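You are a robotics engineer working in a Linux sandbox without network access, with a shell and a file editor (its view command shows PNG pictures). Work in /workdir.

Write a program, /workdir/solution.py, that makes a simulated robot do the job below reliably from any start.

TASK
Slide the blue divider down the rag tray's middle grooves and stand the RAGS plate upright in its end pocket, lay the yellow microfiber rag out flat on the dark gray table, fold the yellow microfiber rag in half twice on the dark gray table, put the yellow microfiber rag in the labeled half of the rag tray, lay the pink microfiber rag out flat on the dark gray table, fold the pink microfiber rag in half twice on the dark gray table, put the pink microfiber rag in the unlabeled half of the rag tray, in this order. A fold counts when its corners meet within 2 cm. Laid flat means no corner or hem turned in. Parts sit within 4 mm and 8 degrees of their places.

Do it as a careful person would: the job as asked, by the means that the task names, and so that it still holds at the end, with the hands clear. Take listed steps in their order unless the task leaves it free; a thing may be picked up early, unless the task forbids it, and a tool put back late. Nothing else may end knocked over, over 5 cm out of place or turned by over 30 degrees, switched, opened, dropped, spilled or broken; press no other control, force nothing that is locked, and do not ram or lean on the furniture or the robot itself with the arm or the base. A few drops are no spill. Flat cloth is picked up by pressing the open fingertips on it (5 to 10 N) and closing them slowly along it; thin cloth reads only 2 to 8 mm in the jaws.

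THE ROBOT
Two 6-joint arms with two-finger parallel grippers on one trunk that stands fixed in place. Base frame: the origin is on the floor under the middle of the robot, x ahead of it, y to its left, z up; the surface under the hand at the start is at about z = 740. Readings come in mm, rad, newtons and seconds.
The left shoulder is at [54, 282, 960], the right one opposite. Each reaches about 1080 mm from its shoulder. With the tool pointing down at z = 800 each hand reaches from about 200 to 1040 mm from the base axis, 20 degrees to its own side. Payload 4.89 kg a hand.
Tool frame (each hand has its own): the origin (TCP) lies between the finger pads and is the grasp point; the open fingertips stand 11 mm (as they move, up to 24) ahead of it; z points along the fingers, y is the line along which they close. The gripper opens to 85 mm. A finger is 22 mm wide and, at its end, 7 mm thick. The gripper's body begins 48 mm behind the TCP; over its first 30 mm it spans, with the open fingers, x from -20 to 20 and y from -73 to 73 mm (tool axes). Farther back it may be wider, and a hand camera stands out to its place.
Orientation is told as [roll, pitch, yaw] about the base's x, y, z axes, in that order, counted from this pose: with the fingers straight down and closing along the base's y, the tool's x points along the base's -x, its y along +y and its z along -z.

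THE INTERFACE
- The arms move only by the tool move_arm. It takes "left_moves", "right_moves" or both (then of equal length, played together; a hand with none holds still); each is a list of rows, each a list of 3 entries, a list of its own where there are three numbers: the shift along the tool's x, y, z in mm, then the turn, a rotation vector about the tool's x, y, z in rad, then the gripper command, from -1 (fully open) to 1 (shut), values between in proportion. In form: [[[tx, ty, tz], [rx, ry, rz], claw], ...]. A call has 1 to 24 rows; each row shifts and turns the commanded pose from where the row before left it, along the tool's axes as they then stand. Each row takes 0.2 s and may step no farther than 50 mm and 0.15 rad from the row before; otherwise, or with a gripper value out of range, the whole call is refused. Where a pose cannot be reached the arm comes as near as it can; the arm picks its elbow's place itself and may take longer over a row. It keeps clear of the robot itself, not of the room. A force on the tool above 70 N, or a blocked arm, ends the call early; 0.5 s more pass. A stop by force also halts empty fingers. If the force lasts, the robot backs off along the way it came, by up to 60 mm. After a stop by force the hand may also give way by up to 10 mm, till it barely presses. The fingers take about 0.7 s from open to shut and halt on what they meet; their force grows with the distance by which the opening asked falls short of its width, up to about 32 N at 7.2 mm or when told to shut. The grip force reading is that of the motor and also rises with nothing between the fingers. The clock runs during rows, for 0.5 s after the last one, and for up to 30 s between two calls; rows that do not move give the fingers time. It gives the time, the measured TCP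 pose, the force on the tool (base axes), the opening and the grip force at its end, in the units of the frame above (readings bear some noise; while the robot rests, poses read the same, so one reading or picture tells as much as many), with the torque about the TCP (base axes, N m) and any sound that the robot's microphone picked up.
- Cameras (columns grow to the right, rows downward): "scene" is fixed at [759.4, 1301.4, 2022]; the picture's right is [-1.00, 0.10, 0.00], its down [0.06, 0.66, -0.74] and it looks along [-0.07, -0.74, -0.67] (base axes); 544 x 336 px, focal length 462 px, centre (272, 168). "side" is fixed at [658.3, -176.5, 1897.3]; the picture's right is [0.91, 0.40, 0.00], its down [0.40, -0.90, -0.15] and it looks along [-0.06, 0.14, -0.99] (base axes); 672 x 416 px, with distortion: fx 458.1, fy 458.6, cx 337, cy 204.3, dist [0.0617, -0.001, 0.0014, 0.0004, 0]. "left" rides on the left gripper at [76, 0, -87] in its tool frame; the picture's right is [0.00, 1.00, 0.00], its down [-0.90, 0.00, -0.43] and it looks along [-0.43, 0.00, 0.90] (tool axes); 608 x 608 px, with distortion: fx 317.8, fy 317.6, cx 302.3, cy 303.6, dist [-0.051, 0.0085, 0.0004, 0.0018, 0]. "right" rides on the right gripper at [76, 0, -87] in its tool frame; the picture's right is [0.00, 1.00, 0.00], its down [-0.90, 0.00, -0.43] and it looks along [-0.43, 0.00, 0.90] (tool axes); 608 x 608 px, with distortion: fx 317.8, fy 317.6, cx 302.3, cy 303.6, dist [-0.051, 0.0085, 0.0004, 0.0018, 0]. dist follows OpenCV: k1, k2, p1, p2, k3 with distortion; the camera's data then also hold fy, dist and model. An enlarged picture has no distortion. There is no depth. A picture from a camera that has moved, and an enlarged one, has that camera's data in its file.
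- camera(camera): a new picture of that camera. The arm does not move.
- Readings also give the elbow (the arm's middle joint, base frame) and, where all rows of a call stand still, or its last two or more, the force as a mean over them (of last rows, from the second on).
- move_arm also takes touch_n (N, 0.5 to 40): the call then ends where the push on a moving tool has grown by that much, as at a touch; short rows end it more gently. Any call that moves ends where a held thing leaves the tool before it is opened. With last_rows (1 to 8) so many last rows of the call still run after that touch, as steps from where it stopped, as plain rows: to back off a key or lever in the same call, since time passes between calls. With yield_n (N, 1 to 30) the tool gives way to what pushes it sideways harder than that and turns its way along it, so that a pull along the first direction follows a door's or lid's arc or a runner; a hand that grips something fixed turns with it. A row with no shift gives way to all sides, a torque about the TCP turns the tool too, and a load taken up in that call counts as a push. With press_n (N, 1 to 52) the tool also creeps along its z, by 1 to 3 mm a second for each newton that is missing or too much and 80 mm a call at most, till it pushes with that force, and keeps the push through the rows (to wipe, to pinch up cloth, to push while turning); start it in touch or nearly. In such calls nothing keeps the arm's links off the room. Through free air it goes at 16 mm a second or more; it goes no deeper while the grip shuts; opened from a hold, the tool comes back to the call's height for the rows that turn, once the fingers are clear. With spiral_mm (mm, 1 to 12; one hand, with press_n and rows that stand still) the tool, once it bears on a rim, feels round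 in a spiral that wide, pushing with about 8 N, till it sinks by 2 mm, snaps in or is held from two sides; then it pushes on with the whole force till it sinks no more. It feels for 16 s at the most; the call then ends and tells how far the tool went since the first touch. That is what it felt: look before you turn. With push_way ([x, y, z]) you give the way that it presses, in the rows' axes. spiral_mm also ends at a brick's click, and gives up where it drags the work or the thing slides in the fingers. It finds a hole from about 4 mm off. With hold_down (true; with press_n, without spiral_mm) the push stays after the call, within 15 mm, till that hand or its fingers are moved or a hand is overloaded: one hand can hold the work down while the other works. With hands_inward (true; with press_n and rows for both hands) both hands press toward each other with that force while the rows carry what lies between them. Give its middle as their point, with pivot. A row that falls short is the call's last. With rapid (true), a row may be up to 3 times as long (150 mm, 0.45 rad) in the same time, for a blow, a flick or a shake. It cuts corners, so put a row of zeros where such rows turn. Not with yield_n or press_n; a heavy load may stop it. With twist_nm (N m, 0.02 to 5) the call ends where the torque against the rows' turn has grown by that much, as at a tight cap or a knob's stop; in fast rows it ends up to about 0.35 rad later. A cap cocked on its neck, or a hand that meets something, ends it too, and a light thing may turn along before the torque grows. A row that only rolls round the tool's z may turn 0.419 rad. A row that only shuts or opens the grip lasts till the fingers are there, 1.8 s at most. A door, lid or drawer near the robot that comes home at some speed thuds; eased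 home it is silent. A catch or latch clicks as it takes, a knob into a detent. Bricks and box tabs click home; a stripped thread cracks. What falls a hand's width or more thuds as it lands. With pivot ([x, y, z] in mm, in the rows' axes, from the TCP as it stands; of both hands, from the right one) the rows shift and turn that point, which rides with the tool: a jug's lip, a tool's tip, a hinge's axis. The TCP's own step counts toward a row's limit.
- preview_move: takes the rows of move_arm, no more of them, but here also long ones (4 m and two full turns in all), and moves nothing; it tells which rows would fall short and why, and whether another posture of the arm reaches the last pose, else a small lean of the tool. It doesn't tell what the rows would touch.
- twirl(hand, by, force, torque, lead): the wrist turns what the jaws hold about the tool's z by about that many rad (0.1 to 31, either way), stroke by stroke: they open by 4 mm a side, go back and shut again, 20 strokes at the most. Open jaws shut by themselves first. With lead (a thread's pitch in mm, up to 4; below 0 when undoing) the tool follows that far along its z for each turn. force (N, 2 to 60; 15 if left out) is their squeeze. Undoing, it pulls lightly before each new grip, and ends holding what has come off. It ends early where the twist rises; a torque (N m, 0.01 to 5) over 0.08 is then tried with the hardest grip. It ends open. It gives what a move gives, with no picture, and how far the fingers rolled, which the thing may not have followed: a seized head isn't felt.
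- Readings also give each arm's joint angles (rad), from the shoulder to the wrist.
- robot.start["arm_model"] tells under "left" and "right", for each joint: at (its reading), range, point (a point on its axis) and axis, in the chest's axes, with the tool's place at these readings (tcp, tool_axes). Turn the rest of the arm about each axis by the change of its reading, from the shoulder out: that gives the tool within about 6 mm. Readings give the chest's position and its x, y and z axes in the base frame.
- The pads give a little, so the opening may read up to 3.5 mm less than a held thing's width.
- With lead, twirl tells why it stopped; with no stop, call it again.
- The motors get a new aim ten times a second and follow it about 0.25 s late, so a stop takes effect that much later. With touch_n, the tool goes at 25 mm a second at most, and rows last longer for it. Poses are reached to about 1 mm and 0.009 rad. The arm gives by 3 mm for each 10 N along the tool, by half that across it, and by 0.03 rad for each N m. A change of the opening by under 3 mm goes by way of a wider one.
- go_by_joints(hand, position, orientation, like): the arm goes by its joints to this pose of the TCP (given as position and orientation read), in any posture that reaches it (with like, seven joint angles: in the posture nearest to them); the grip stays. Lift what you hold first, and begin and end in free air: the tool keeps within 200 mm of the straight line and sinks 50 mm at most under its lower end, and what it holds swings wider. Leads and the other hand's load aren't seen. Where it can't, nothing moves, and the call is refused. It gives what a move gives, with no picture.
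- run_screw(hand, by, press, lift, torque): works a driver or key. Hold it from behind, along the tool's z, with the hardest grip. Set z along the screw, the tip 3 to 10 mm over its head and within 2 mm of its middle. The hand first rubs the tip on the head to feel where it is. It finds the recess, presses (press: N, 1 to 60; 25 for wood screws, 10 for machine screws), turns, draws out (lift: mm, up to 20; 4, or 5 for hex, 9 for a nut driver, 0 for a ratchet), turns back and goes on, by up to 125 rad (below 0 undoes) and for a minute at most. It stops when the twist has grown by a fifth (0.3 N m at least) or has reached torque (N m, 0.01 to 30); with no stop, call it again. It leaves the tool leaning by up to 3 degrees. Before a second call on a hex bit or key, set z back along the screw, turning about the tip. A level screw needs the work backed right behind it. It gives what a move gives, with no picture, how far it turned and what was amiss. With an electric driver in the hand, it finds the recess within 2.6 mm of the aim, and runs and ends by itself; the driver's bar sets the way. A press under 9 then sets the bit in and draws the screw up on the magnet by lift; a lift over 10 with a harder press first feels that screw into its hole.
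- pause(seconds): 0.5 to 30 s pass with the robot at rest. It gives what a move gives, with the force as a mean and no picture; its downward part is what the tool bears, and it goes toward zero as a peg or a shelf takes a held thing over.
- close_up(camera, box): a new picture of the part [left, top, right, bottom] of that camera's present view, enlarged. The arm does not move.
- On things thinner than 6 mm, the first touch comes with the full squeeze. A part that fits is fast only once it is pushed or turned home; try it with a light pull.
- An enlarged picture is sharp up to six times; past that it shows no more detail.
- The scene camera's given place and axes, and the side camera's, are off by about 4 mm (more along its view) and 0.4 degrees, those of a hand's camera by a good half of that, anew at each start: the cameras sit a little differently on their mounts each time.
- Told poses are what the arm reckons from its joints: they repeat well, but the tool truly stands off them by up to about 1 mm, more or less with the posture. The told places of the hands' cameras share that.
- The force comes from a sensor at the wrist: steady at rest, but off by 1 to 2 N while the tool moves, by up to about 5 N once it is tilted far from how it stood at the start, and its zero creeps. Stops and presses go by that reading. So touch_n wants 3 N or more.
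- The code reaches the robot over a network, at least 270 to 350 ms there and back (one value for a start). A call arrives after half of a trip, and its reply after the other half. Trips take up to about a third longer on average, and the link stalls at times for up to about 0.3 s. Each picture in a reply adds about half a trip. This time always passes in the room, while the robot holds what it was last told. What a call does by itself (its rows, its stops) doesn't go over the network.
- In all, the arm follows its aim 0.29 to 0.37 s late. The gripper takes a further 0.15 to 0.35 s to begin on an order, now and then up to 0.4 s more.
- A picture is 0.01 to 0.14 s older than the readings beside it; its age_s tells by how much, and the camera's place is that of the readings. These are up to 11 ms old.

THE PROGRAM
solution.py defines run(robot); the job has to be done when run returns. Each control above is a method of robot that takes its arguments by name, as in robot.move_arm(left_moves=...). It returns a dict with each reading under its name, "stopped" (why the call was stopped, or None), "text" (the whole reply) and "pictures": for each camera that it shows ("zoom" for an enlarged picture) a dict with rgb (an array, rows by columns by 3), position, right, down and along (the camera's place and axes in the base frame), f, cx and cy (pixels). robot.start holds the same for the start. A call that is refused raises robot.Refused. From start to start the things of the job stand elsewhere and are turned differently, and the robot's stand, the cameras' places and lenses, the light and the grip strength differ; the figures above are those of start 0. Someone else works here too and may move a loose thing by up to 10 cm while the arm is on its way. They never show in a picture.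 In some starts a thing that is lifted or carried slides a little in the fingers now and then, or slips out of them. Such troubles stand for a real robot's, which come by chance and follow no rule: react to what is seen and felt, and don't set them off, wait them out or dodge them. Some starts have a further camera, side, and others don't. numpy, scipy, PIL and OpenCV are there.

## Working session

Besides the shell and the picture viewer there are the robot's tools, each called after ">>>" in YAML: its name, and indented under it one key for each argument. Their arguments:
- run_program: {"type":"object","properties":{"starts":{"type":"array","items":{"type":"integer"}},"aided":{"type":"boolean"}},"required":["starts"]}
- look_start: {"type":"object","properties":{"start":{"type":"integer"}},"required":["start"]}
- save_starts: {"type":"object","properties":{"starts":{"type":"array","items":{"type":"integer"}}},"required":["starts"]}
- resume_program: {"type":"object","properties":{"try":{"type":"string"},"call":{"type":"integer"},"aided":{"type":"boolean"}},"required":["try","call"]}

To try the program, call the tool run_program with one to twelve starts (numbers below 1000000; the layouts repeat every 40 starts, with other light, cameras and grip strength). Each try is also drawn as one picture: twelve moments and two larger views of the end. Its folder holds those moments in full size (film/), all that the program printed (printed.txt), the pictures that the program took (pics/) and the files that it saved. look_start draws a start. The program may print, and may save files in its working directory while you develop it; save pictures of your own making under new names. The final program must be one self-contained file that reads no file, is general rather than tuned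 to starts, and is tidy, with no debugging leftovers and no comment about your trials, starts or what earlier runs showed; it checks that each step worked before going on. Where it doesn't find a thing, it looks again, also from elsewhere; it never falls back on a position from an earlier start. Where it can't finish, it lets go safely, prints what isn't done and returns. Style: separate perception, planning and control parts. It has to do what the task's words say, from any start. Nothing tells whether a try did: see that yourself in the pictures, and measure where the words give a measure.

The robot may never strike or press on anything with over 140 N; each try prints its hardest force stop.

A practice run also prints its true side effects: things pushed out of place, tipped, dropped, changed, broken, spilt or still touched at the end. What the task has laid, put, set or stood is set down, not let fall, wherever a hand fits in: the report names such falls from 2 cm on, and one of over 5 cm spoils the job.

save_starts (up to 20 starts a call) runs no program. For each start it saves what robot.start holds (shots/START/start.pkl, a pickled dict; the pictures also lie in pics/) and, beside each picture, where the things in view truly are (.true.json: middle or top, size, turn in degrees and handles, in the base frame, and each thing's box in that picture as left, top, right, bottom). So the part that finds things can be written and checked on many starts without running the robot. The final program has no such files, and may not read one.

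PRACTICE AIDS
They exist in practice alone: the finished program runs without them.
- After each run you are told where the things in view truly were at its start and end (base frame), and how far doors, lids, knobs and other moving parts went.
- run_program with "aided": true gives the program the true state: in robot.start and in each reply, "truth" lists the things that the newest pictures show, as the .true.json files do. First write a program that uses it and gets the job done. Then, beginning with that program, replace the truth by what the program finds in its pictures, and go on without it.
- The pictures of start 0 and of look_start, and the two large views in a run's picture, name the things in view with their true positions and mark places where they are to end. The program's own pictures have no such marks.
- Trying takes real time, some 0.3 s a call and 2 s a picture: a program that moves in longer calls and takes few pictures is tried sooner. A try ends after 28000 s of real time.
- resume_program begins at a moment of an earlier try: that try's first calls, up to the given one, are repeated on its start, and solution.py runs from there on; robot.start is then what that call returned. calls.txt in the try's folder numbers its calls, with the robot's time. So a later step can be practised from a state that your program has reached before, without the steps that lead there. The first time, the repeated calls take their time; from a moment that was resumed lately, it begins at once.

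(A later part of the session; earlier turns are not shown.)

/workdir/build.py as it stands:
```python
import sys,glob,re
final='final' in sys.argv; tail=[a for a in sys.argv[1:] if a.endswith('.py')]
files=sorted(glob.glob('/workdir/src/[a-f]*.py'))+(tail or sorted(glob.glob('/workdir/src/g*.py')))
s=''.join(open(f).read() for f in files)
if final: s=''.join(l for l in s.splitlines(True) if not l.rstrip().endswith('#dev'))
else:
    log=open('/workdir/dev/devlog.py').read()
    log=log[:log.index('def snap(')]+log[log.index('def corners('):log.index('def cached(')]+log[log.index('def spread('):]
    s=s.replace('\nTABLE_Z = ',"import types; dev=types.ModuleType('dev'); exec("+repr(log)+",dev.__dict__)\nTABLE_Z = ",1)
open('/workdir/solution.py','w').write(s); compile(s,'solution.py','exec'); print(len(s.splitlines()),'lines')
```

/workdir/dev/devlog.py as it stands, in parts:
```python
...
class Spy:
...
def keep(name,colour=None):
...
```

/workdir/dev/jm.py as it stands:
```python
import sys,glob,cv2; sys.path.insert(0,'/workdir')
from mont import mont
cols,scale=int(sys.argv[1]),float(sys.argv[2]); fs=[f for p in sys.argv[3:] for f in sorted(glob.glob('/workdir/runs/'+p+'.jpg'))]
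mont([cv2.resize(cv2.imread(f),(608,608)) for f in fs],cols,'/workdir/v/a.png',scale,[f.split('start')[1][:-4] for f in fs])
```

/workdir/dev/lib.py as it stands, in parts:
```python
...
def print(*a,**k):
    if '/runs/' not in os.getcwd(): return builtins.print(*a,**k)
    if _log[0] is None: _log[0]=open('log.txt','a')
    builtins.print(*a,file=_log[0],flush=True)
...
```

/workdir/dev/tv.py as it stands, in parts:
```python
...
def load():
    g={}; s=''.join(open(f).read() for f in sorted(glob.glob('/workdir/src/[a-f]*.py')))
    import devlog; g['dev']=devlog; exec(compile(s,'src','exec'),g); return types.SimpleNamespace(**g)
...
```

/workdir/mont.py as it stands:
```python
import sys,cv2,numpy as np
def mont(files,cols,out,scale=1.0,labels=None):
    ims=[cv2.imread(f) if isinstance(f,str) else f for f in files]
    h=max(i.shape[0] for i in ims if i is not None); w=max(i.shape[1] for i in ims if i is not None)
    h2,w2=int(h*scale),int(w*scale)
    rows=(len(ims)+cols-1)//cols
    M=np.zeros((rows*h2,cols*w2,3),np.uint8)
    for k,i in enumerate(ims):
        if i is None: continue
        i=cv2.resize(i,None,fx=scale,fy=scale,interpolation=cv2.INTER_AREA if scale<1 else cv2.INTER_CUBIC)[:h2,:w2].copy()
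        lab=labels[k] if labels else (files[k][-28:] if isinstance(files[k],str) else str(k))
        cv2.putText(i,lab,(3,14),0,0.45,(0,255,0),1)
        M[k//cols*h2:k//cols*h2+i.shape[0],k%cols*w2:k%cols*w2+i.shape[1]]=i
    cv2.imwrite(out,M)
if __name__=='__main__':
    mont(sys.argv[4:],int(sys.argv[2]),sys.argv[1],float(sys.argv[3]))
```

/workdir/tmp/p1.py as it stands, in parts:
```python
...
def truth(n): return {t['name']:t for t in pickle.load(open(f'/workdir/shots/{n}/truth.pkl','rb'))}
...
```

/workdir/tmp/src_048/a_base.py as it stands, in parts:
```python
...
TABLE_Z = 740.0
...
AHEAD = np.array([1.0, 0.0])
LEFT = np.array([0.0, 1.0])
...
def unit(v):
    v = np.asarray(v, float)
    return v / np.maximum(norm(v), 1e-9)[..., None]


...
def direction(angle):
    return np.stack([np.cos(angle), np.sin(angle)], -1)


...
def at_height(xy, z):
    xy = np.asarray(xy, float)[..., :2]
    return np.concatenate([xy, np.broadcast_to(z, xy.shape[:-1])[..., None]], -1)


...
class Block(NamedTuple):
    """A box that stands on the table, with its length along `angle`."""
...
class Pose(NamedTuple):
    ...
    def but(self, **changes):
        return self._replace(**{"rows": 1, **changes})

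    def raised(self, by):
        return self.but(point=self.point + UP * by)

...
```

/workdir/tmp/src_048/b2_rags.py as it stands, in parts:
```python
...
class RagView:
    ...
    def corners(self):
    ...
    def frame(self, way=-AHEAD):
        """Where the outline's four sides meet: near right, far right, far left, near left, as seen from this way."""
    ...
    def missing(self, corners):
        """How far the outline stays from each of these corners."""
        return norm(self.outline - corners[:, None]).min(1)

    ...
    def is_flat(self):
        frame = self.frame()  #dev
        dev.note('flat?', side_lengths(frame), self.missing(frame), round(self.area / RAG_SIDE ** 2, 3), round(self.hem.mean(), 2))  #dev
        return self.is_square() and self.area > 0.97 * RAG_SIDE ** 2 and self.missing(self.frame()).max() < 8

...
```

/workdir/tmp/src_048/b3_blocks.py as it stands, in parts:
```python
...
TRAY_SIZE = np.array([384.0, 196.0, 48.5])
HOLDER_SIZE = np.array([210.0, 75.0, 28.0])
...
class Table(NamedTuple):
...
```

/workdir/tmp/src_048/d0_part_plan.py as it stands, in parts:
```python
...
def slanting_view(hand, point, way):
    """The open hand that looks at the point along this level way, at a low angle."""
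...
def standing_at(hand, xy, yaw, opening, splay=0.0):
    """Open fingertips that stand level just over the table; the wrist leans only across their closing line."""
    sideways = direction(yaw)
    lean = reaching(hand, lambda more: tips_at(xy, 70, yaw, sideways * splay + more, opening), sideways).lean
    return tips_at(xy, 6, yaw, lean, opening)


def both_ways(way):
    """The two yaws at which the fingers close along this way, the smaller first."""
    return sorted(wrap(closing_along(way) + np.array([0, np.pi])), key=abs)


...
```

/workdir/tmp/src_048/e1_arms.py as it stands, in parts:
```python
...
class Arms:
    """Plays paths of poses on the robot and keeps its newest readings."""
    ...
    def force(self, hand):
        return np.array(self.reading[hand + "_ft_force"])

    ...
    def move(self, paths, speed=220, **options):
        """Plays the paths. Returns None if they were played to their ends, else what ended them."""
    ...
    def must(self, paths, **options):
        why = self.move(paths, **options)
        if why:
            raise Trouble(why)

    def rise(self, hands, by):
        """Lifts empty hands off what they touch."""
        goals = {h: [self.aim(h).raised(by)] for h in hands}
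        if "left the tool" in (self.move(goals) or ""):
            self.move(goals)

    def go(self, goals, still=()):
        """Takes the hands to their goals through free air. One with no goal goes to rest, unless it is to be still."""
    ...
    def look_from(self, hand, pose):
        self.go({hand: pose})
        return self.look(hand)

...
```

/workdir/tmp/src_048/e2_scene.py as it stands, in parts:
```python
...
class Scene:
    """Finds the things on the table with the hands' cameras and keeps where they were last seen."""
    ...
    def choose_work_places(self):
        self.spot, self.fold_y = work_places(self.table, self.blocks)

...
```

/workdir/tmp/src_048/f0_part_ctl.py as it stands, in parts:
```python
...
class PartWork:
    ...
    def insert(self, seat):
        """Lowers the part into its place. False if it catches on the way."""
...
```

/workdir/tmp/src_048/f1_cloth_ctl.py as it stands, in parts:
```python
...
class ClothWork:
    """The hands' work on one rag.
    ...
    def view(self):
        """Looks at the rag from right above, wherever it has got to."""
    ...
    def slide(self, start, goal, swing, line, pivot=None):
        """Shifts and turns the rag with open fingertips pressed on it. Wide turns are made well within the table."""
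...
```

```bash
cd /workdir && for n in 163 174 202 219; do echo == $n; grep -n "TOP.*_Y\|brush:\|spread:" runs/048_start$n/log.txt | sed 's/ r \[.*//; s/ l \[.*//' | cut -c1-140 | head -24; done
```

```text
== 163
115:TOP 163 21_layflat_Y 0.31 802 [[654,318,741],[562,261,741],[574,95,741],[688,288,741]] sides [45, 108, 166, 224] max 236
125:TOP 163 22_layflat_Y 0.29 799 [[778,323,741],[707,338,743],[676,366,741],[731,166,741]] sides [163, 72, 41, 207] max 207
134:TOP 163 23_layflat_Y 0.61 782 [[792,262,741],[580,388,742],[546,402,741],[545,105,741]] sides [292, 246, 36, 297] max 297
149:[281.6 #131] spread:1769 n=10
152:[288.7 #133] spread:1771 n=18
153:[291.7 #134] spread:1772 n=10
155:TOP 163 24_layflat_Y 1.0 760 [[535,106,741],[556,387,760],[835,394,741],[832,104,741]] sides [297, 282, 279, 290] max 415
157:[298.6 #138] brush:1782 n=6
158:[302.3 #139] brush:1783 n=13
160:TOP 163 25_layflat_Y 1.0 758 [[535,106,741],[547,394,758],[835,394,741],[832,104,741]] sides [297, 288, 288, 290] max 415
169:TOP 163 26_toedge_Y 0.98 758 [[521,-137,741],[530,152,758],[802,164,741],[818,-126,741]] sides [297, 289, 272, 290] max 411
177:TOP 163 27_toedge_Y 1.0 759 [[480,-133,736],[508,153,759],[795,139,741],[775,-149,741]] sides [295, 288, 287, 288] max 416
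185:TOP 163 28_toedge_Y 0.99 757 [[481,-136,734],[487,149,757],[778,153,741],[774,-138,741]] sides [293, 285, 291, 291] max 414
193:TOP 163 29_free_Y 0.56 842 [[617,-133,842],[620,150,841],[511,157,741],[511,-135,743]] sides [145, 283, 148, 292] max 324
194:TOP 163 30_free_Y 0.56 842 [[617,-133,842],[620,150,841],[511,157,741],[511,-135,743]] sides [145, 283, 148, 292] max 324
198:TOP 163 31_fold_Y 0.51 758 [[512,-136,743],[512,150,758],[509,157,741],[511,-136,741]] sides [2, 286, 18, 293] max 293
201:TOP 163 32_rise_Y 0.51 758 [[512,-136,743],[512,150,758],[509,157,741],[511,-136,741]] sides [2, 286, 18, 293] max 293
203:TOP 163 33_rise_Y 0.51 758 [[512,-136,743],[512,150,758],[509,157,741],[511,-136,741]] sides [2, 286, 18, 293] max 293
213:TOP 163 34_toedge_Y 0.52 758 [[521,83,742],[800,83,758],[808,86,741],[521,84,741]] sides [1, 279, 19, 287] max 287
221:TOP 163 35_toedge_Y 0.51 758 [[487,83,742],[774,73,758],[782,76,741],[488,84,741]] sides [1, 287, 19, 294] max 295
229:TOP 163 36_free_Y 0.29 840 [[613,75,836],[511,83,741],[513,82,749],[602,80,835]] sides [12, 139, 8, 123] max 139
230:TOP 163 37_free_Y 0.29 840 [[613,75,836],[511,83,741],[513,82,749],[603,80,835]] sides [11, 139, 8, 124] max 139
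234:TOP 163 38_fold_Y 0.26 757 [[512,85,751],[510,84,741],[512,82,746],[512,85,749]] sides [2, 10, 5, 4] max 10
244:TOP 163 39_toedge_Y 0.26 757 [[506,104,750],[505,103,741],[508,103,746],[505,104,748]] sides [2, 9, 5, 3] max 9
== 174
74:TOP 174 13_layflat_Y 0.3 803 [[536,289,741],[469,206,743],[441,75,741],[581,249,741]] sides [60, 106, 133, 223] max 234
85:TOP 174 14_layflat_Y 0.29 798 [[650,276,741],[571,233,748],[582,240,742],[662,74,758]] sides [203, 90, 14, 184] max 203
94:TOP 174 15_layflat_Y 0.67 785 [[654,86,741],[617,289,751],[494,309,741],[453,24,741]] sides [210, 206, 125, 287] max 311
103:TOP 174 16_layflat_Y 0.81 774 [[637,63,741],[639,291,751],[429,301,741],[430,5,742]] sides [214, 228, 210, 296] max 354
118:[228.8 #109] spread:1769 n=10
121:[235.6 #111] spread:1771 n=18
122:[238.6 #112] spread:1772 n=10
124:TOP 174 17_layflat_Y 1.0 755 [[430,2,741],[433,292,755],[723,300,745],[725,9,742]] sides [295, 290, 290, 291] max 417
133:TOP 174 18_toedge_Y 1.0 754 [[394,3,726],[388,291,754],[680,299,745],[681,7,742]] sides [287, 289, 292, 292] max 412
141:TOP 174 19_free_Y 0.58 837 [[505,12,834],[514,293,837],[410,310,741],[401,16,741]] sides [139, 281, 142, 294] max 326
142:TOP 174 20_free_Y 0.58 837 [[505,12,834],[514,293,837],[410,310,741],[401,16,741]] sides [139, 281, 142, 294] max 326
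146:TOP 174 21_fold_Y 0.51 753 [[393,25,747],[403,309,751],[401,311,741],[392,18,740]] sides [9, 284, 10, 293] max 293
149:TOP 174 22_rise_Y 0.51 753 [[393,25,747],[403,309,751],[401,311,741],[392,18,740]] sides [9, 284, 10, 293] max 293
151:TOP 174 23_rise_Y 0.51 753 [[393,25,747],[403,309,751],[401,311,741],[392,18,740]] sides [9, 284, 10, 293] max 293
160:TOP 174 24_toedge_Y 0.52 753 [[430,165,748],[710,166,752],[712,168,741],[422,166,741]] sides [10, 280, 11, 290] max 290
168:TOP 174 25_toedge_Y 0.5 753 [[390,165,748],[676,158,752],[679,160,741],[385,166,740]] sides [9, 286, 11, 294] max 294
176:TOP 174 26_free_Y 0.28 841 [[513,163,838],[409,161,741],[410,161,750],[499,164,838]] sides [14, 142, 9, 125] max 142
177:TOP 174 27_free_Y 0.28 841 [[513,163,838],[409,161,741],[410,161,750],[499,164,838]] sides [14, 142, 9, 125] max 142
181:TOP 174 28_fold_Y 0.27 757 [[408,169,750],[405,160,741],[404,160,746],[406,168,747]] sides [3, 13, 5, 8] max 13
191:TOP 174 29_toedge_Y 0.28 756 [[408,105,749],[411,96,741],[411,96,746],[407,103,746]] sides [3, 12, 5, 8] max 12
199:TOP 174 30_toedge_Y 0.27 756 [[373,105,748],[384,96,726],[376,96,741],[373,103,742]] sides [6, 26, 17, 7] max 26
210:TOP 174 32_laid_Y 0.27 760 [[562,-583,751],[580,-590,745],[561,-595,750],[561,-586,750]] sides [3, 20, 20, 9] max 20
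218:TOP 174 33_tray_Y 0.27 760 [[561,-584,750],[583,-591,745],[564,-596,749],[563,-587,750]] sides [3, 23, 20, 9] max 23
265:[517.0 #244] spread:1769 n=10
== 202
67:TOP 202 12_layflat_Y 0.3 802 [[536,416,741],[493,324,741],[516,176,741],[589,387,742]] sides [60, 101, 149, 223] max 240
77:TOP 202 13_layflat_Y 0.35 791 [[697,220,746],[633,148,741],[602,156,742],[637,-62,741]] sides [288, 96, 32, 220] max 288
87:TOP 202 14_layflat_Y 0.45 785 [[605,-21,746],[498,-7,741],[382,-54,722],[517,-269,741]] sides [263, 108, 126, 254] max 263
96:TOP 202 15_layflat_Y 0.48 781 [[663,4,746],[571,-17,741],[439,-54,741],[581,-275,744]] sides [290, 94, 137, 262] max 290
105:TOP 202 16_layflat_Y 0.6 781 [[704,-5,746],[595,64,741],[444,175,741],[439,-121,743]] sides [289, 129, 187, 296] max 316
120:[228.8 #111] spread:1769 n=10
123:[235.7 #113] spread:1771 n=18
124:[238.7 #114] spread:1772 n=10
126:TOP 202 17_layflat_Y 0.99 757 [[427,-118,741],[438,167,757],[727,170,741],[723,-124,741]] sides [296, 285, 289, 294] max 415
135:TOP 202 18_toedge_Y 1.0 756 [[389,-119,732],[389,165,756],[679,177,741],[683,-117,741]] sides [294, 285, 290, 294] max 414
143:TOP 202 19_free_Y 0.57 840 [[498,-112,835],[512,169,840],[410,185,741],[402,-111,742]] sides [133, 281, 143, 296] max 323
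144:TOP 202 20_free_Y 0.57 840 [[499,-112,835],[512,169,840],[410,185,741],[402,-111,742]] sides [134, 281, 143, 296] max 323
148:TOP 202 21_fold_Y 0.51 754 [[399,-105,743],[413,174,753],[409,185,741],[396,-111,741]] sides [7, 279, 16, 296] max 296
151:TOP 202 22_rise_Y 0.51 754 [[399,-105,743],[413,174,753],[409,185,741],[396,-111,741]] sides [7, 279, 16, 296] max 296
153:TOP 202 23_rise_Y 0.51 754 [[399,-105,743],[413,174,753],[409,185,741],[396,-111,741]] sides [7, 279, 16, 296] max 296
162:TOP 202 24_toedge_Y 0.51 754 [[420,82,743],[696,80,752],[707,84,741],[414,85,741]] sides [7, 276, 16, 293] max 293
170:TOP 202 25_toedge_Y 0.5 754 [[389,81,741],[670,79,752],[681,83,741],[383,84,738]] sides [7, 281, 16, 298] max 298
178:TOP 202 26_free_Y 0.29 842 [[506,77,842],[415,85,741],[412,88,747],[505,81,841]] sides [4, 136, 7, 132] max 136
179:TOP 202 27_free_Y 0.29 842 [[507,77,842],[415,85,741],[412,88,747],[505,81,841]] sides [4, 136, 7, 132] max 136
183:TOP 202 28_fold_Y 0.26 758 [[413,84,747],[414,85,741],[411,88,743],[414,88,745]] sides [4, 6, 4, 3] max 6
192:TOP 202 29_toedge_Y 0.27 757 [[411,27,746],[411,30,741],[406,28,743],[409,30,745]] sides [3, 5, 5, 4] max 5
200:TOP 202 30_toedge_Y 0.27 757 [[374,28,744],[383,30,725],[370,28,739],[372,30,741]] sides [4, 21, 19, 3] max 21
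211:TOP 202 32_laid_Y 0.27 762 [[567,-483,754],[576,-476,745],[558,-481,751],[564,-481,752]] sides [4, 14, 19, 6] max 19
219:TOP 202 33_tray_Y 0.19 860 [[798,-463,805],[748,-413,753],[660,-415,745],[675,-485,745]] sides [138, 87, 88, 71] max 157
== 219
74:TOP 219 13_layflat_Y 0.3 797 [[501,294,741],[489,183,741],[553,127,754],[575,282,741]] sides [74, 111, 86, 157] max 175
83:TOP 219 14_layflat_Y 0.51 781 [[474,417,741],[432,250,741],[452,159,750],[614,296,741]] sides [185, 172, 93, 212] max 259
92:TOP 219 15_layflat_Y 0.54 777 [[454,418,741],[408,269,741],[435,135,754],[610,304,741]] sides [193, 155, 137, 243] max 283
100:TOP 219 16_layflat_Y 0.63 779 [[465,423,754],[442,273,741],[495,134,749],[657,305,741]] sides [225, 152, 148, 235] max 290
110:TOP 219 17_layflat_Y 0.48 784 [[525,177,754],[559,142,759],[713,157,748],[600,361,741]] sides [199, 49, 155, 233] max 233
119:TOP 219 18_layflat_Y 0.66 783 [[433,145,753],[566,132,754],[681,273,745],[462,382,741]] sides [239, 133, 182, 244] max 279
138:TOP 219 19_layflat_Y 0.45 776 [[467,341,741],[584,140,741],[675,340,749],[678,427,761]] sides [228, 232, 219, 87] max 302
148:TOP 219 20_layflat_Y 0.41 781 [[556,192,741],[759,157,741],[651,358,750],[570,399,751]] sides [207, 205, 228, 90] max 307
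157:TOP 219 21_layflat_Y 0.58 772 [[445,141,741],[719,204,741],[569,370,748],[465,406,741]] sides [265, 281, 223, 110] max 324
173:TOP 219 22_layflat_Y 0.58 775 [[515,109,744],[686,187,741],[555,377,749],[400,292,721]] sides [217, 187, 230, 178] max 305
182:TOP 219 23_layflat_Y 0.59 779 [[595,103,746],[755,199,741],[612,378,749],[432,282,741]] sides [242, 186, 229, 204] max 333
191:TOP 219 24_layflat_Y 0.6 772 [[562,142,745],[776,168,741],[719,388,746],[542,391,741]] sides [249, 215, 227, 177] max 323
200:TOP 219 25_layflat_Y 0.88 763 [[427,137,745],[658,112,741],[717,393,741],[432,401,741]] sides [264, 232, 287, 285] max 386
215:[404.7 #197] spread:1769 n=10
218:[411.9 #199] spread:1771 n=18
219:[415.1 #200] spread:1772 n=11
221:TOP 219 26_layflat_Y 0.99 757 [[721,125,744],[435,149,757],[442,435,741],[724,395,754]] sides [270, 287, 286, 285] max 417
223:[422.6 #204] brush:1782 n=10
224:[426.1 #205] brush:1783 n=12
226:TOP 219 27_layflat_Y 0.99 755 [[721,125,744],[432,146,755],[442,435,741],[724,395,754]] sides [270, 289, 289, 285] max 417
235:TOP 219 28_toedge_Y 0.94 764 [[714,-91,743],[424,-97,755],[433,192,741],[692,166,754]] sides [258, 290, 289, 260] max 398
243:TOP 219 29_toedge_Y 0.99 755 [[674,-117,743],[382,-94,751],[404,192,741],[686,146,754]] sides [263, 293, 287, 286] max 410
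251:TOP 219 30_toedge_Y 0.97 755 [[671,-101,741],[381,-97,748],[379,188,734],[662,165,754]] sides [266, 290, 285, 284] max 410
259:TOP 219 31_free_Y 0.54 844 [[411,-104,746],[523,-99,843],[514,185,844],[410,185,741]] sides [289, 148, 284, 146] max 322
```

```bash
cd /workdir && cat > tmp/t_c.py <<'E'


def setup(robot):
    arms = Arms(robot); scene = Scene(arms); T = dev.truth
    sys_ = __import__('sys'); sys_.path.insert(0, '/workdir/tmp')
    import pickle
    T = {t['name']: t for t in pickle.load(open(f'/workdir/shots/{dev.n % 40}/truth.pkl', 'rb'))}
    tab = np.array(T['dark gray table']['top']); scene.table = Table(tab[0] - 300, tab[1] + 615)
    lab, unl = (np.array(T[k + ' half of the rag tray']['top'][:2]) for k in ('labeled', 'unlabeled'))
    a = np.radians(T['rag tray']['yaw'] + 90); a = a if direction(a) @ (lab - unl) > 0 else a + np.pi
    scene.tray = Block(np.array(T['rag tray']['centre'][:2]) - 4.5 * direction(a), a, TRAY_SIZE)
    dv, pl = (np.array(T[k]['centre'][:2]) for k in ('tray divider', 'label plate')); a = np.radians(T['tray divider']['yaw'])
    scene.holder = Block((dv + pl) / 2, a, HOLDER_SIZE); scene.choose_work_places()
    scene.find_rag = lambda colour: scene.spot
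    return arms, scene


def run(robot):
    robot = dev.Spy(robot)
    arms, scene = setup(robot)
    W = ClothWork(arms, scene, "yellow")
    def show(name):
        v = W.view(); c = dev.corners(); print(name, c.astype(int).tolist(), v.missing(v.frame()).round(), v.is_flat()); return v
    v = show("before")
    f = v.frame(); corner = f[3]; inward = unit(f.mean(0) - corner)
    pose = slanting_view("left", at_height(corner + inward * 30, TABLE_Z), unit(-LEFT * 0.3 + AHEAD * 0.1 + LEFT * 1.3))
    arms.look_from("right", slanting_view("right", at_height(corner + AHEAD * 35, TABLE_Z), LEFT)); dev.keep("side")
    yaw = both_ways(inward)[0]
    for low in (2.6,):
        path = [standing_at("left", corner + inward * at, yaw, 0).raised(h - 6) for at, h in ((60, 60), (60, low), (-10, low), (-10, 60))]
        arms.go({"left": path[0]}); arms.must({"left": path[1:]}, speed=60)
        show(f"brush {low}")
    path = [standing_at("left", corner + inward * at, yaw, 0).raised(h - 6) for at, h in ((50, 60), (50, 4), (13, 4))]
    arms.go({"left": path[0]}); arms.must({"left": path[1:]}, speed=60)
    arms.move({"left": [path[-1].but(rows=8)]}, press_n=10); print(arms.force("left"), arms.pose("left").tips)
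    arms.rise(["left"], 50)
    show("press")
    arms.look_from("right", slanting_view("right", at_height(corner + AHEAD * 35, TABLE_Z), LEFT)); dev.keep("side")
    v = W.view()
    W.slide(v.centroid, scene.spot, -np.pi / 2, LEFT)
    show("turned")
E
python3 build.py tmp/t_c.py
```

```text
1994 lines
```

>>> resume_program:
  try: "048_start163"
  call: 139
  aided: true

```text
start 163: the program ran to its end; ended at 371 s after 32 calls; force stops 0; side effects: none; picture: runs/049_start163/film.png
truly, at the start (base frame, mm): rag tray middle [766.0, -413.0, 765.0], turned 83.0 degrees; tray divider middle [908.0, -7.0, 775.0], turned -86.0 degrees; label plate middle [864.0, -10.0, 775.0], turned -86.0 degrees; yellow microfiber rag middle [617.0, 240.0, 758.0], its own corners [[654.0, 318.0, 741.0], [562.0, 261.0, 741.0], [574.0, 95.0, 741.0], [688.0, 288.0, 741.0]], 31% lying open; dark gray table top [800.0, -55.0, 740.0], turned -90.0 degrees; labeled half of the rag tray top [856.0, -424.0, 743.0], turned 83.0 degrees; pink microfiber rag middle [847.0, 234.0, 764.0], its own corners [[825.0, 339.0, 741.0], [861.0, 236.0, 741.0], [950.0, 196.0, 741.0], [761.0, 220.0, 741.0]], 23% lying open; unlabeled half of the rag tray top [666.0, -400.0, 743.0], turned 83.0 degrees
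truly, at the end (base frame, mm): rag tray middle [765.0, -413.0, 765.0], turned 83.0 degrees; tray divider middle [760.0, -413.0, 773.0], turned -97.0 degrees; label plate middle [955.0, -436.0, 781.0], turned 83.0 degrees; yellow microfiber rag middle [676.0, 13.0, 746.0], its own corners [[489.0, 3.0, 741.0], [724.0, 177.0, 755.0], [833.0, 61.0, 746.0], [649.0, -157.0, 741.0]], 70% lying open; dark gray table top [800.0, -55.0, 740.0], turned -90.0 degrees; labeled half of the rag tray top [856.0, -425.0, 743.0], turned 83.0 degrees; pink microfiber rag middle [975.0, 248.0, 755.0], its own corners [[911.0, 361.0, 741.0], [985.0, 252.0, 741.0], [1081.0, 212.0, 741.0], [878.0, 215.0, 743.0]], 28% lying open; unlabeled half of the rag tray top [666.0, -400.0, 743.0], turned 83.0 degrees; divider holder middle [876.0, -15.0, 754.0], turned -86.0 degrees
before [[535, 106, 741], [547, 394, 758], [835, 394, 741], [832, 104, 741]] [3. 2. 5. 7.] True
brush 2.6 [[535, 106, 741], [543, 398, 756], [834, 395, 741], [831, 105, 741]] [2. 2. 5. 4.] True
[-5.2 -1.8 22.6] [547.9 392.6 740.8]
press [[535, 106, 741], [543, 399, 755], [834, 395, 741], [831, 105, 741]] [2. 2. 4. 4.] True
turned [[489, 3, 741], [724, 177, 755], [833, 61, 746], [649, -157, 741]] [14.  1. 20.  7.] False
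```

```bash
cd /workdir && python3 dev/jm.py 4 0.6 '049_start163/*.jpg' 2>&1 | tail -1; ls runs/049_start163
```

```text
ValueError: max() iterable argument is empty
01_show_Y.jpg
01_show_Y.pkl
02_side.jpg
02_side.pkl
03_show_Y.jpg
03_show_Y.pkl
04_show_Y.jpg
04_show_Y.pkl
05_side.jpg
05_side.pkl
06_run_Y.jpg
06_run_Y.pkl
07_show_Y.jpg
07_show_Y.pkl
calls.txt
film
film.png
log.txt
pics
printed.txt
solution.py
```

```bash
cd /workdir; ls; wc -l src/*; cat build.py; ls runs | tail -30
```

```text
build.py
dev
mont.py
pics
runs
shots
solution.py
src
start0
summ.py
tmp
v
  175 src/a_base.py
   88 src/b1_pictures.py
  176 src/b2_rags.py
  198 src/b3_blocks.py
  151 src/c_kin.py
  137 src/d0_part_plan.py
  127 src/d1_cloth_plan.py
  145 src/d2_fold_plan.py
  107 src/e1_arms.py
  146 src/e2_scene.py
  163 src/f0_part_ctl.py
  340 src/f1_cloth_ctl.py
   35 src/g_job.py
 1988 total
import sys,glob,re
final='final' in sys.argv; tail=[a for a in sys.argv[1:] if a.endswith('.py')]
files=sorted(glob.glob('/workdir/src/[a-f]*.py'))+(tail or sorted(glob.glob('/workdir/src/g*.py')))
s=''.join(open(f).read() for f in files)
if final: s=''.join(l for l in s.splitlines(True) if not l.rstrip().endswith('#dev'))
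else:
    log=open('/workdir/dev/devlog.py').read()
    log=log[:log.index('def snap(')]+log[log.index('def corners('):log.index('def cached(')]+log[log.index('def spread('):]
    s=s.replace('\nTABLE_Z = ',"import types; dev=types.ModuleType('dev'); exec("+repr(log)+",dev.__dict__)\nTABLE_Z = ",1)
open('/workdir/solution.py','w').write(s); compile(s,'solution.py','exec'); print(len(s.splitlines()),'lines')
043_start91
043_start98
044_start160
044_start163
044_start165
044_start166
044_start167
044_start168
044_start170
044_start171
044_start172
044_start173
044_start174
044_start176
045_start167
046_start160
047_start167
048_start163
048_start174
048_start176
048_start201
048_start202
048_start204
048_start209
048_start210
048_start215
048_start217
048_start218
048_start219
049_start163
```

```bash
cd /workdir; cat src/f1_cloth_ctl.py
```

```text
# ---------------------------------------------------------------- control: cloth

class ClothWork:
    """The hands' work on one rag.

    `layers` is how it was last seen to lie (0: anyhow), `way` is where its end or corner faces that is to be taken
    next, and `loose` is the hand on whose side the corners of that end lie open."""

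    def __init__(self, arms, scene, colour):
        self.arms, self.scene, self.colour = arms, scene, colour
        self.middle = scene.find_rag(colour)
        self.layers, self.way, self.loose = 0, -AHEAD, None

    def view(self):
        """Looks at the rag from right above, wherever it has got to."""
        for _ in range(3):
            over = self.middle
            self.arms.go({"left": viewpoint("left", at_height(over + [5, 0], TABLE_Z), 305)})
            wide = self.arms.look("left")
            outline = rag_outline(wide, self.colour, over, 400, 2.0)
            self.middle = self.scene.find_rag(self.colour) if outline is None else (outline.min(0) + outline.max(0)) / 2
            if outline is not None and norm(self.middle - over) < 75:
                break
        else:
            raise Trouble(f"the {self.colour} rag can't be seen from above")
        margin = outline + 22 * unit(outline - self.middle)
        view = RagView(self.arms.look("left", wide.box_round(at_height(margin, TABLE_Z))), self.colour, self.middle)
        dev.keep(dev.caller() + '_' + self.colour[0].upper(), self.colour)  #dev
        return view

    def holds(self, hands):
        return all(self.arms.width(h) > 0.8 for h in hands)

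    def check_hold(self, hands):
        if not self.holds(hands):
            raise Trouble("the fingers hold nothing")

    def slide(self, start, goal, swing, line, pivot=None):
        """Shifts and turns the rag with open fingertips pressed on it. Wide turns are made well within the table."""
        if pivot is None:
            pivot = self.scene.spot if abs(swing) > 0.35 else start
        path = upright_slide("left", (start, pivot, goal), swing, line)
        if path is None:
            raise Trouble("the rag is out of reach")
        self.arms.rub({"left": path})
        self.middle = goal + turned(self.middle - start, swing)

    def park(self, _attempt):
        """Slides the rag to the back of the table, unless it leaves room to work on the other where it is."""
        table = self.scene.table
        for _ in range(2):
            view = self.view()
            outline = view.outline - view.centroid
            if view.outline[:, 0].min() > table.front + 350:
                return
            swing = min(np.linspace(-1.2, 1.2, 9), key=lambda a: max(np.ptp(turned(outline, a)[:, 0]), 215) + 10 * abs(a))
            goal = np.array([table.back - 15 - turned(outline, swing)[:, 0].max(),
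                             max(view.centroid[1], self.scene.holder.outline[:, 1].max() + 150)])
            self.slide(view.centroid, goal, swing, LEFT, view.centroid)

    def to_edge(self, view, locate, target):
        """Moves the rag till the end that is to be taken next juts out over the table's edge, round the target.

        locate(view, way) tells the way in which that end truly faces, and its corners. The last stretch is a pull at
        that end, which keeps the cloth smooth. Returns the last view."""
        for _ in range(6):
            way, ends = locate(view, self.way)
            middle, swing = ends.mean(0), wrap(np.pi - heading(way))
            wide = norm(ends[0] - ends[-1]) > 200
            dev.note('to_edge', (ends - target).ravel(), round(swing, 2))  #dev
            aligned = abs(swing) < 0.2 and abs(middle[1] - target[1]) < 25 and middle[0] > target[0] - 6
            if aligned and (ends[:, 0].max() if wide else middle[0]) < target[0] + 6:
                return view
            draw = aligned and wide and plan_draw(
                {h: (end + EDGE_OFFSET * [1, -SIDE[h]], [target[0], end[1]] + EDGE_OFFSET * [1, -SIDE[h]], 0.0)
                 for h, end in zip(HANDS, ends[::-1])}, self.scene.blocks)
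            if draw:
                self.arms.rub(draw, 80)
            elif aligned:
                start = middle - way * 70
                self.slide(start, start + AHEAD * (target[0] - middle[0]), swing / 2, across(way))
            else:
                goal = target + AHEAD * STAGE + turned(view.centroid - middle, swing)
                self.slide(view.centroid, goal, swing, across(way) if wide else way)
            self.way = -AHEAD
            view = self.view()
        raise Trouble("the rag does not come to the table's edge")

    def side_to_edge(self, view, target):
        """Slides the side that is to be taken next out over the table's edge. Returns its corners and the far ones."""
        lengths = side_lengths(view.frame(self.way))[[0, 2], None]

        def locate(seen, way):
            frame = seen.frame(way)
            ways = unit(frame[[0, 3]] - frame[[1, 2]])
            return unit(ways.sum(0)), frame[[1, 2]] + ways * lengths

        view = self.to_edge(view, locate, target)
        return locate(view, -AHEAD)[1], view.frame()[[1, 2]]

    def plan(self, grips, then):
        clamps = plan_clamps(grips, self.scene.blocks, then)
        if clamps is None:
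            raise Trouble("the rag's end is out of reach")
        dev.note('clamps', *[np.round([*c.tips, *c[1:]], 2).tolist() for c in clamps.values()])  #dev
        return clamps

    def clamp(self, clamps, layers, still=()):
        """Shuts the fingers on the cloth at the table's edge. If a hand gets none, all come away open again."""
        paths = each(clamps, lambda c: c.path(layers))
        self.arms.go(each(paths, lambda p: p[0]), still)
        if not self.arms.move(each(paths, lambda p: p[1:]), speed=150) and self.holds(clamps):
            return True
        self.arms.move(each(paths, lambda p: p[5::-1]), speed=150)
        return False

    def clamp_in_turn(self, clamps):
        """With both fingertips on the rag, clamps it so that one hand always keeps it from sliding off the table.

        If a hand gets no cloth, the other takes the rag back onto the table and lets go."""
        arms = self.arms
        pin = arms.aim("right")
        arms.move({"right": [pin.but(rows=2)]}, press_n=6, hold_down=True)
        arms.rise(["left"], 50)
        if not self.clamp({"left": clamps["left"]}, 1, still=["right"]):
            arms.move({"right": [pin.but(point=pin.point + [120, 0, 0])]}, 100, press_n=6)
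            arms.rise(["right"], 70)
            return False
        arms.rise(["right"], 50)
        if not self.clamp({"right": clamps["right"]}, 1, still=["left"]):
            arms.go({}, still=["left"])
            clamp = clamps["left"]
            arms.move({"left": [clamp.pose(clamp.tips + AHEAD * 80, 110, clamp.slant / 2),
                                *clamp.turn_over(clamp.tips + AHEAD * 250, 0)]}, speed=150)
            return False
        return True

    def stretch(self):
        """Draws the hands apart till the hanging rag is taut. Returns each hand's y, eased off a little."""
        arms, y = self.arms, self.scene.spot[1]
        arms.move({h: [pose.but(point=pose.point + [0, y + SIDE[h] * 150 - pose.tips[1], 0], rows=12)]
                   for h, pose in arms.aims().items()}, touch_n=4)
        dev.note('span', round(arms.pose("left").tips[1] - arms.pose("right").tips[1]))  #dev
        return {h: arms.pose(h).tips[1] - SIDE[h] * 4 for h in HANDS}

    def spread(self, draw, corners, overhang, inset):
        """Draws two corners out over the table's edge, clamps them, lets the rag hang and draws it onto the table."""
        arms, front = self.arms, self.scene.table.front
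        grips = {h: (np.array([front + 3, y - SIDE[h] * inset]), overhang + 3) for h, y in corners.items()}
        clamps = self.plan(grips, lambda hand, clamp: spread_paths(hand, clamp, front, clamp.tips[1]))
        arms.drag(draw, 100)
        if not self.clamp_in_turn(clamps):
            return
        arms.must({h: spread_paths(h, c, front, c.tips[1] - SIDE[h] * 8)[0] for h, c in clamps.items()})
        paths = {h: spread_paths(h, clamps[h], front, y) for h, y in self.stretch().items()}
        arms.must(each(paths, lambda p: p[1]), speed=180)
        arms.move(each(paths, lambda p: p[2]), speed=150)

    def brush(self, view):
        """Turns back the corner of which most is missing. False if no hand gets there."""
        frame = view.frame()
        missing = view.missing(frame)
        corner = frame[np.argmax(missing)]
        plan = plan_brush(corner, unit(frame.mean(0) - corner), 2 * missing.max() + 28, self.scene.blocks)
        if plan:
            hand, path = plan
            self.arms.go({hand: path[0]})
            self.arms.must({hand: path[1:]}, speed=80)
        return plan is not None

    def lay_flat(self, attempt):
        """Turns the rag's best side to the robot, draws it straight and spreads the rag from it, till it is flat."""
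        scene, front, y = self.scene, self.scene.table.front, self.scene.spot[1]
        brushes = draws = spreads = 0
        for step in range(24):
            view = self.view()
            if view.is_flat():
                self.layers, self.way, self.loose = 1, -AHEAD, None
                dev.flat(self)  #dev
                return view
            if view.outline[:, 0].min() < front:
                start = np.maximum(view.centroid, [front + 60, -np.inf])
                self.slide(start, start + AHEAD * (front + 50 - view.outline[:, 0].min()), 0.0, LEFT)
                continue
            if attempt and not step:
                self.slide(view.centroid, scene.spot, 0.3, LEFT)
                continue
            if brushes and view.is_square() and self.brush(view):
                brushes -= 1
                continue
            doubled = spreads and view.area < 0.6 * RAG_SIDE ** 2
            overhang, inset = (11.0, 13.0) if doubled else (OVERHANG, GRIP_INSET)
            side = best_side(view, -AHEAD, 0.8 if step and draws < 2 else 0.3)
            swing, middle = wrap(np.pi - heading(side.outward)), side.first.point + side.chord / 2
            straight = side.bulge < 25 and side.belly < 14 and norm(side.chord) > 255
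            ready = (straight or draws >= 2) and abs(swing) < 0.35 and norm(middle - [front + 45, y]) < 100
            moves = (straightening(side, front - overhang, y, EDGE_OFFSET) if ready
                     else straightening(side, front + 20 + side.belly / 2, y, CORNER_OFFSET))
            paths = abs(swing) < 0.7 and plan_draw(moves, scene.blocks)
            dev.note('draw', round(side.trust, 2), len(side.points), side.chord, round(side.bulge), round(side.belly), round(swing, 2), ready, bool(paths), doubled)  #dev
            if not paths:
                start = view.centroid + 0.35 * (side.points[len(side.points) // 2] - view.centroid)
                self.slide(start, scene.spot + [40, 0], swing, unit(side.chord))
                draws = 0
                continue
            self.middle, draws = np.array([front + 160, y]), draws + 1
            if ready:
                self.spread(paths, {h: goal[1] + SIDE[h] * EDGE_OFFSET[1] for h, (_, goal, _) in moves.items()}, overhang, inset)
                brushes, draws, spreads = 2, 0, spreads + 1
            else:
                self.arms.rub(paths, 100)
        raise Trouble("the rag does not come to lie flat")

    def free_corner(self, hand, expected):
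        """The corner of the rag's free end on this hand's side, as its camera sees it while the rag is doubled back."""
        view = RagView(self.arms.look(hand), self.colour, expected + [25, -SIDE[hand] * 20], (55, 90))
        dev.keep('free_' + self.colour[0].upper(), self.colour)  #dev
        return view.frame()[0 if hand == "right" else 3]

    def fold(self, view, attempt):
        """Folds the end that is to be taken next onto the other end. Returns the view after it."""
        arms, front, layers = self.arms, self.scene.table.front, self.layers
        near, far = self.side_to_edge(view, np.array([front - FOLD_OVERHANG - 3 * attempt, self.scene.fold_y[layers]]))
        insets = fold_insets(self.loose)
        clamps = self.plan(fold_grips(near, far, front, insets), lambda hand, clamp: fold_paths(clamp, front, layers))
        if not self.clamp(clamps, layers):
            raise Trouble("the fingers miss the rag's end")
        self.layers = 0
        paths = each(clamps, lambda c: fold_paths(c, front, layers))
        arms.must(each(paths, lambda p: p[0]))
        arms.must(each(paths, lambda p: p[1]), speed=160)
        self.check_hold(clamps)
        corners = {h: self.free_corner(h, free_end(c, front) + LEFT * SIDE[h] * insets[h]) for h, c in clamps.items()}
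        dev.result('free', *[corners[h] - free_end(c, front) - LEFT * SIDE[h] * insets[h] for h, c in clamps.items()])  #dev
        ends = fold_ends(clamps, corners, self.loose)
        paths = {h: fold_paths(c, front, layers, ends[h]) for h, c in clamps.items()}
        arms.must(each(paths, lambda p: p[2]), speed=100)
        arms.move(each(paths, lambda p: p[3]), speed=150)
        self.middle = (corners["left"] + corners["right"]) / 2 + AHEAD * RAG_SIDE / 4
        view = self.view()
        dev.folded(self, layers)  #dev
        if not view.is_folded(2 * layers):
            raise Trouble("the rag's corners don't meet")
        self.layers = 2 * layers
        if layers == 1:
            self.choose_end(view)
        else:
            self.way = unit(LEFT * SIDE[self.loose] - AHEAD)
        return view

    def choose_end(self, view):
        """Of the rag folded once, takes the end whose corners lie flatter: they come out on top."""
        frame, rises = view.frame(), {}
        for hand, corner, far in (("left", frame[0], frame[1]), ("right", frame[3], frame[2])):
            along = unit(far - corner)
            outward = -SIDE[hand] * across(along)
            pose = slanting_view(hand, at_height(corner + along * 35, TABLE_Z), outward)
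            if followable(hand, [pose], self.scene.blocks):
                rises[hand] = corner_rise(self.arms.look_from(hand, pose), self.colour, corner, along, outward)
                dev.keep('rise_' + self.colour[0].upper(), self.colour)  #dev
        dev.result('rise', *[round(float(r), 1) for r in rises.values()])  #dev
        self.loose = min(HANDS, key=lambda hand: rises.get(hand, 5.0))
        self.way = -LEFT * SIDE[self.loose]

    def stow(self, view, labeled, attempt):
        """Takes the folded rag by its loose corners and lays it in this half of the tray."""
        arms, scene, front = self.arms, self.scene, self.scene.table.front

        def diagonal(seen, way):
            near, _, far, _ = seen.frame(turned(way, -np.pi / 4))
            return far, near - far

        length = norm(diagonal(view, self.way)[1])

        def locate(seen, way):
            far, along = diagonal(seen, way)
            return unit(along), (far + unit(along) * length)[None]

        view = self.to_edge(view, locate, np.array([front - 34 - 3 * attempt, min(scene.spot[1], 100)]))
        way, (corner,) = locate(view, -AHEAD)
        bite = (front + 3 - corner[0]) / -way[0]
        clamp = self.plan({"right": (corner + AHEAD * bite, bite)}, lambda hand, c: [hoist_path(c, length)])["right"]
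        if not self.clamp({"right": clamp}, 4):
            raise Trouble("the fingers miss the rag's corner")
        self.layers = 0
        arms.must({"right": hoist_path(clamp, length)}, speed=150)
        arms.loaded.add("right")
        stowing = plan_stowing(clamp, scene.find_tray(), scene.half_middle(labeled), length)
        dev.keep('hanging')  #dev
        arms.go({"right": stowing.lay[0]})
        self.check_hold(["right"])
        arms.must({"right": stowing.lay[1:]}, speed=100)
        arms.loaded.clear()
        arms.move({"right": stowing.leave})
        arms.look("right"); dev.keep('laid_' + self.colour[0].upper(), self.colour); dev.laid(self)  #dev
        arms.rub({"right": stowing.draw}, 40, 5)
        arms.move({"right": stowing.pat}, speed=120)

    def check_stowed(self, labeled):
        arms, tray, middle = self.arms, self.scene.tray, self.scene.half_middle(labeled)
        picture = arms.look_from("right", overhead("right", at_height(middle, TABLE_Z), 240, crosswise(tray)))
        view = RagView(picture, self.colour, middle, 200)
        reach = abs(turned(view.outline - middle, -tray.angle)).max()
        dev.keep('tray_' + self.colour[0].upper(), self.colour); dev.stowed(self, reach, turned(view.centroid - middle, -tray.angle))  #dev
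        if reach > 102 or not view.is_folded(4):
            raise Trouble("the rag doesn't lie folded in its half of the tray")

    def set_down(self):
        """Lays on the table what cloth the hands may still hold."""
        arms, (x, y) = self.arms, self.scene.spot
        arms.loaded.clear()
        held = {h: pose for h, pose in arms.aims().items() if pose.opening < 1 and self.holds([h])}
        if held:
            y -= np.mean([pose.tips[1] for pose in held.values()])
            paths = {h: [held_at(h, xy, height, pose.yaw) for xy, height in (
                (pose.tips[:2], 310), ([x - 60, pose.tips[1] + y], 310), ([x + 60, pose.tips[1] + y], 15))]
                for h, pose in held.items()}
            for _ in range(2):
                if not arms.move(paths, speed=150):
                    break
            arms.move({h: [arms.aim(h).but(opening=30, rows=3)] for h in held})
            arms.rise(held, 80)

    def put_away(self, labeled):
        """Flattens, folds and stows the rag. After trouble it goes on from the way in which the rag then lies."""
        def go_on(attempt):
            try:
                view = self.view() if self.layers > 1 else None
                if view is None or not view.is_folded(self.layers):
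                    view = self.lay_flat(attempt)
                while self.layers < 4:
                    view = self.fold(view, attempt % 3)
                self.stow(view, labeled, attempt % 3)
            finally:
                self.set_down()

        retried(go_on, 4)
        self.check_stowed(labeled)
```

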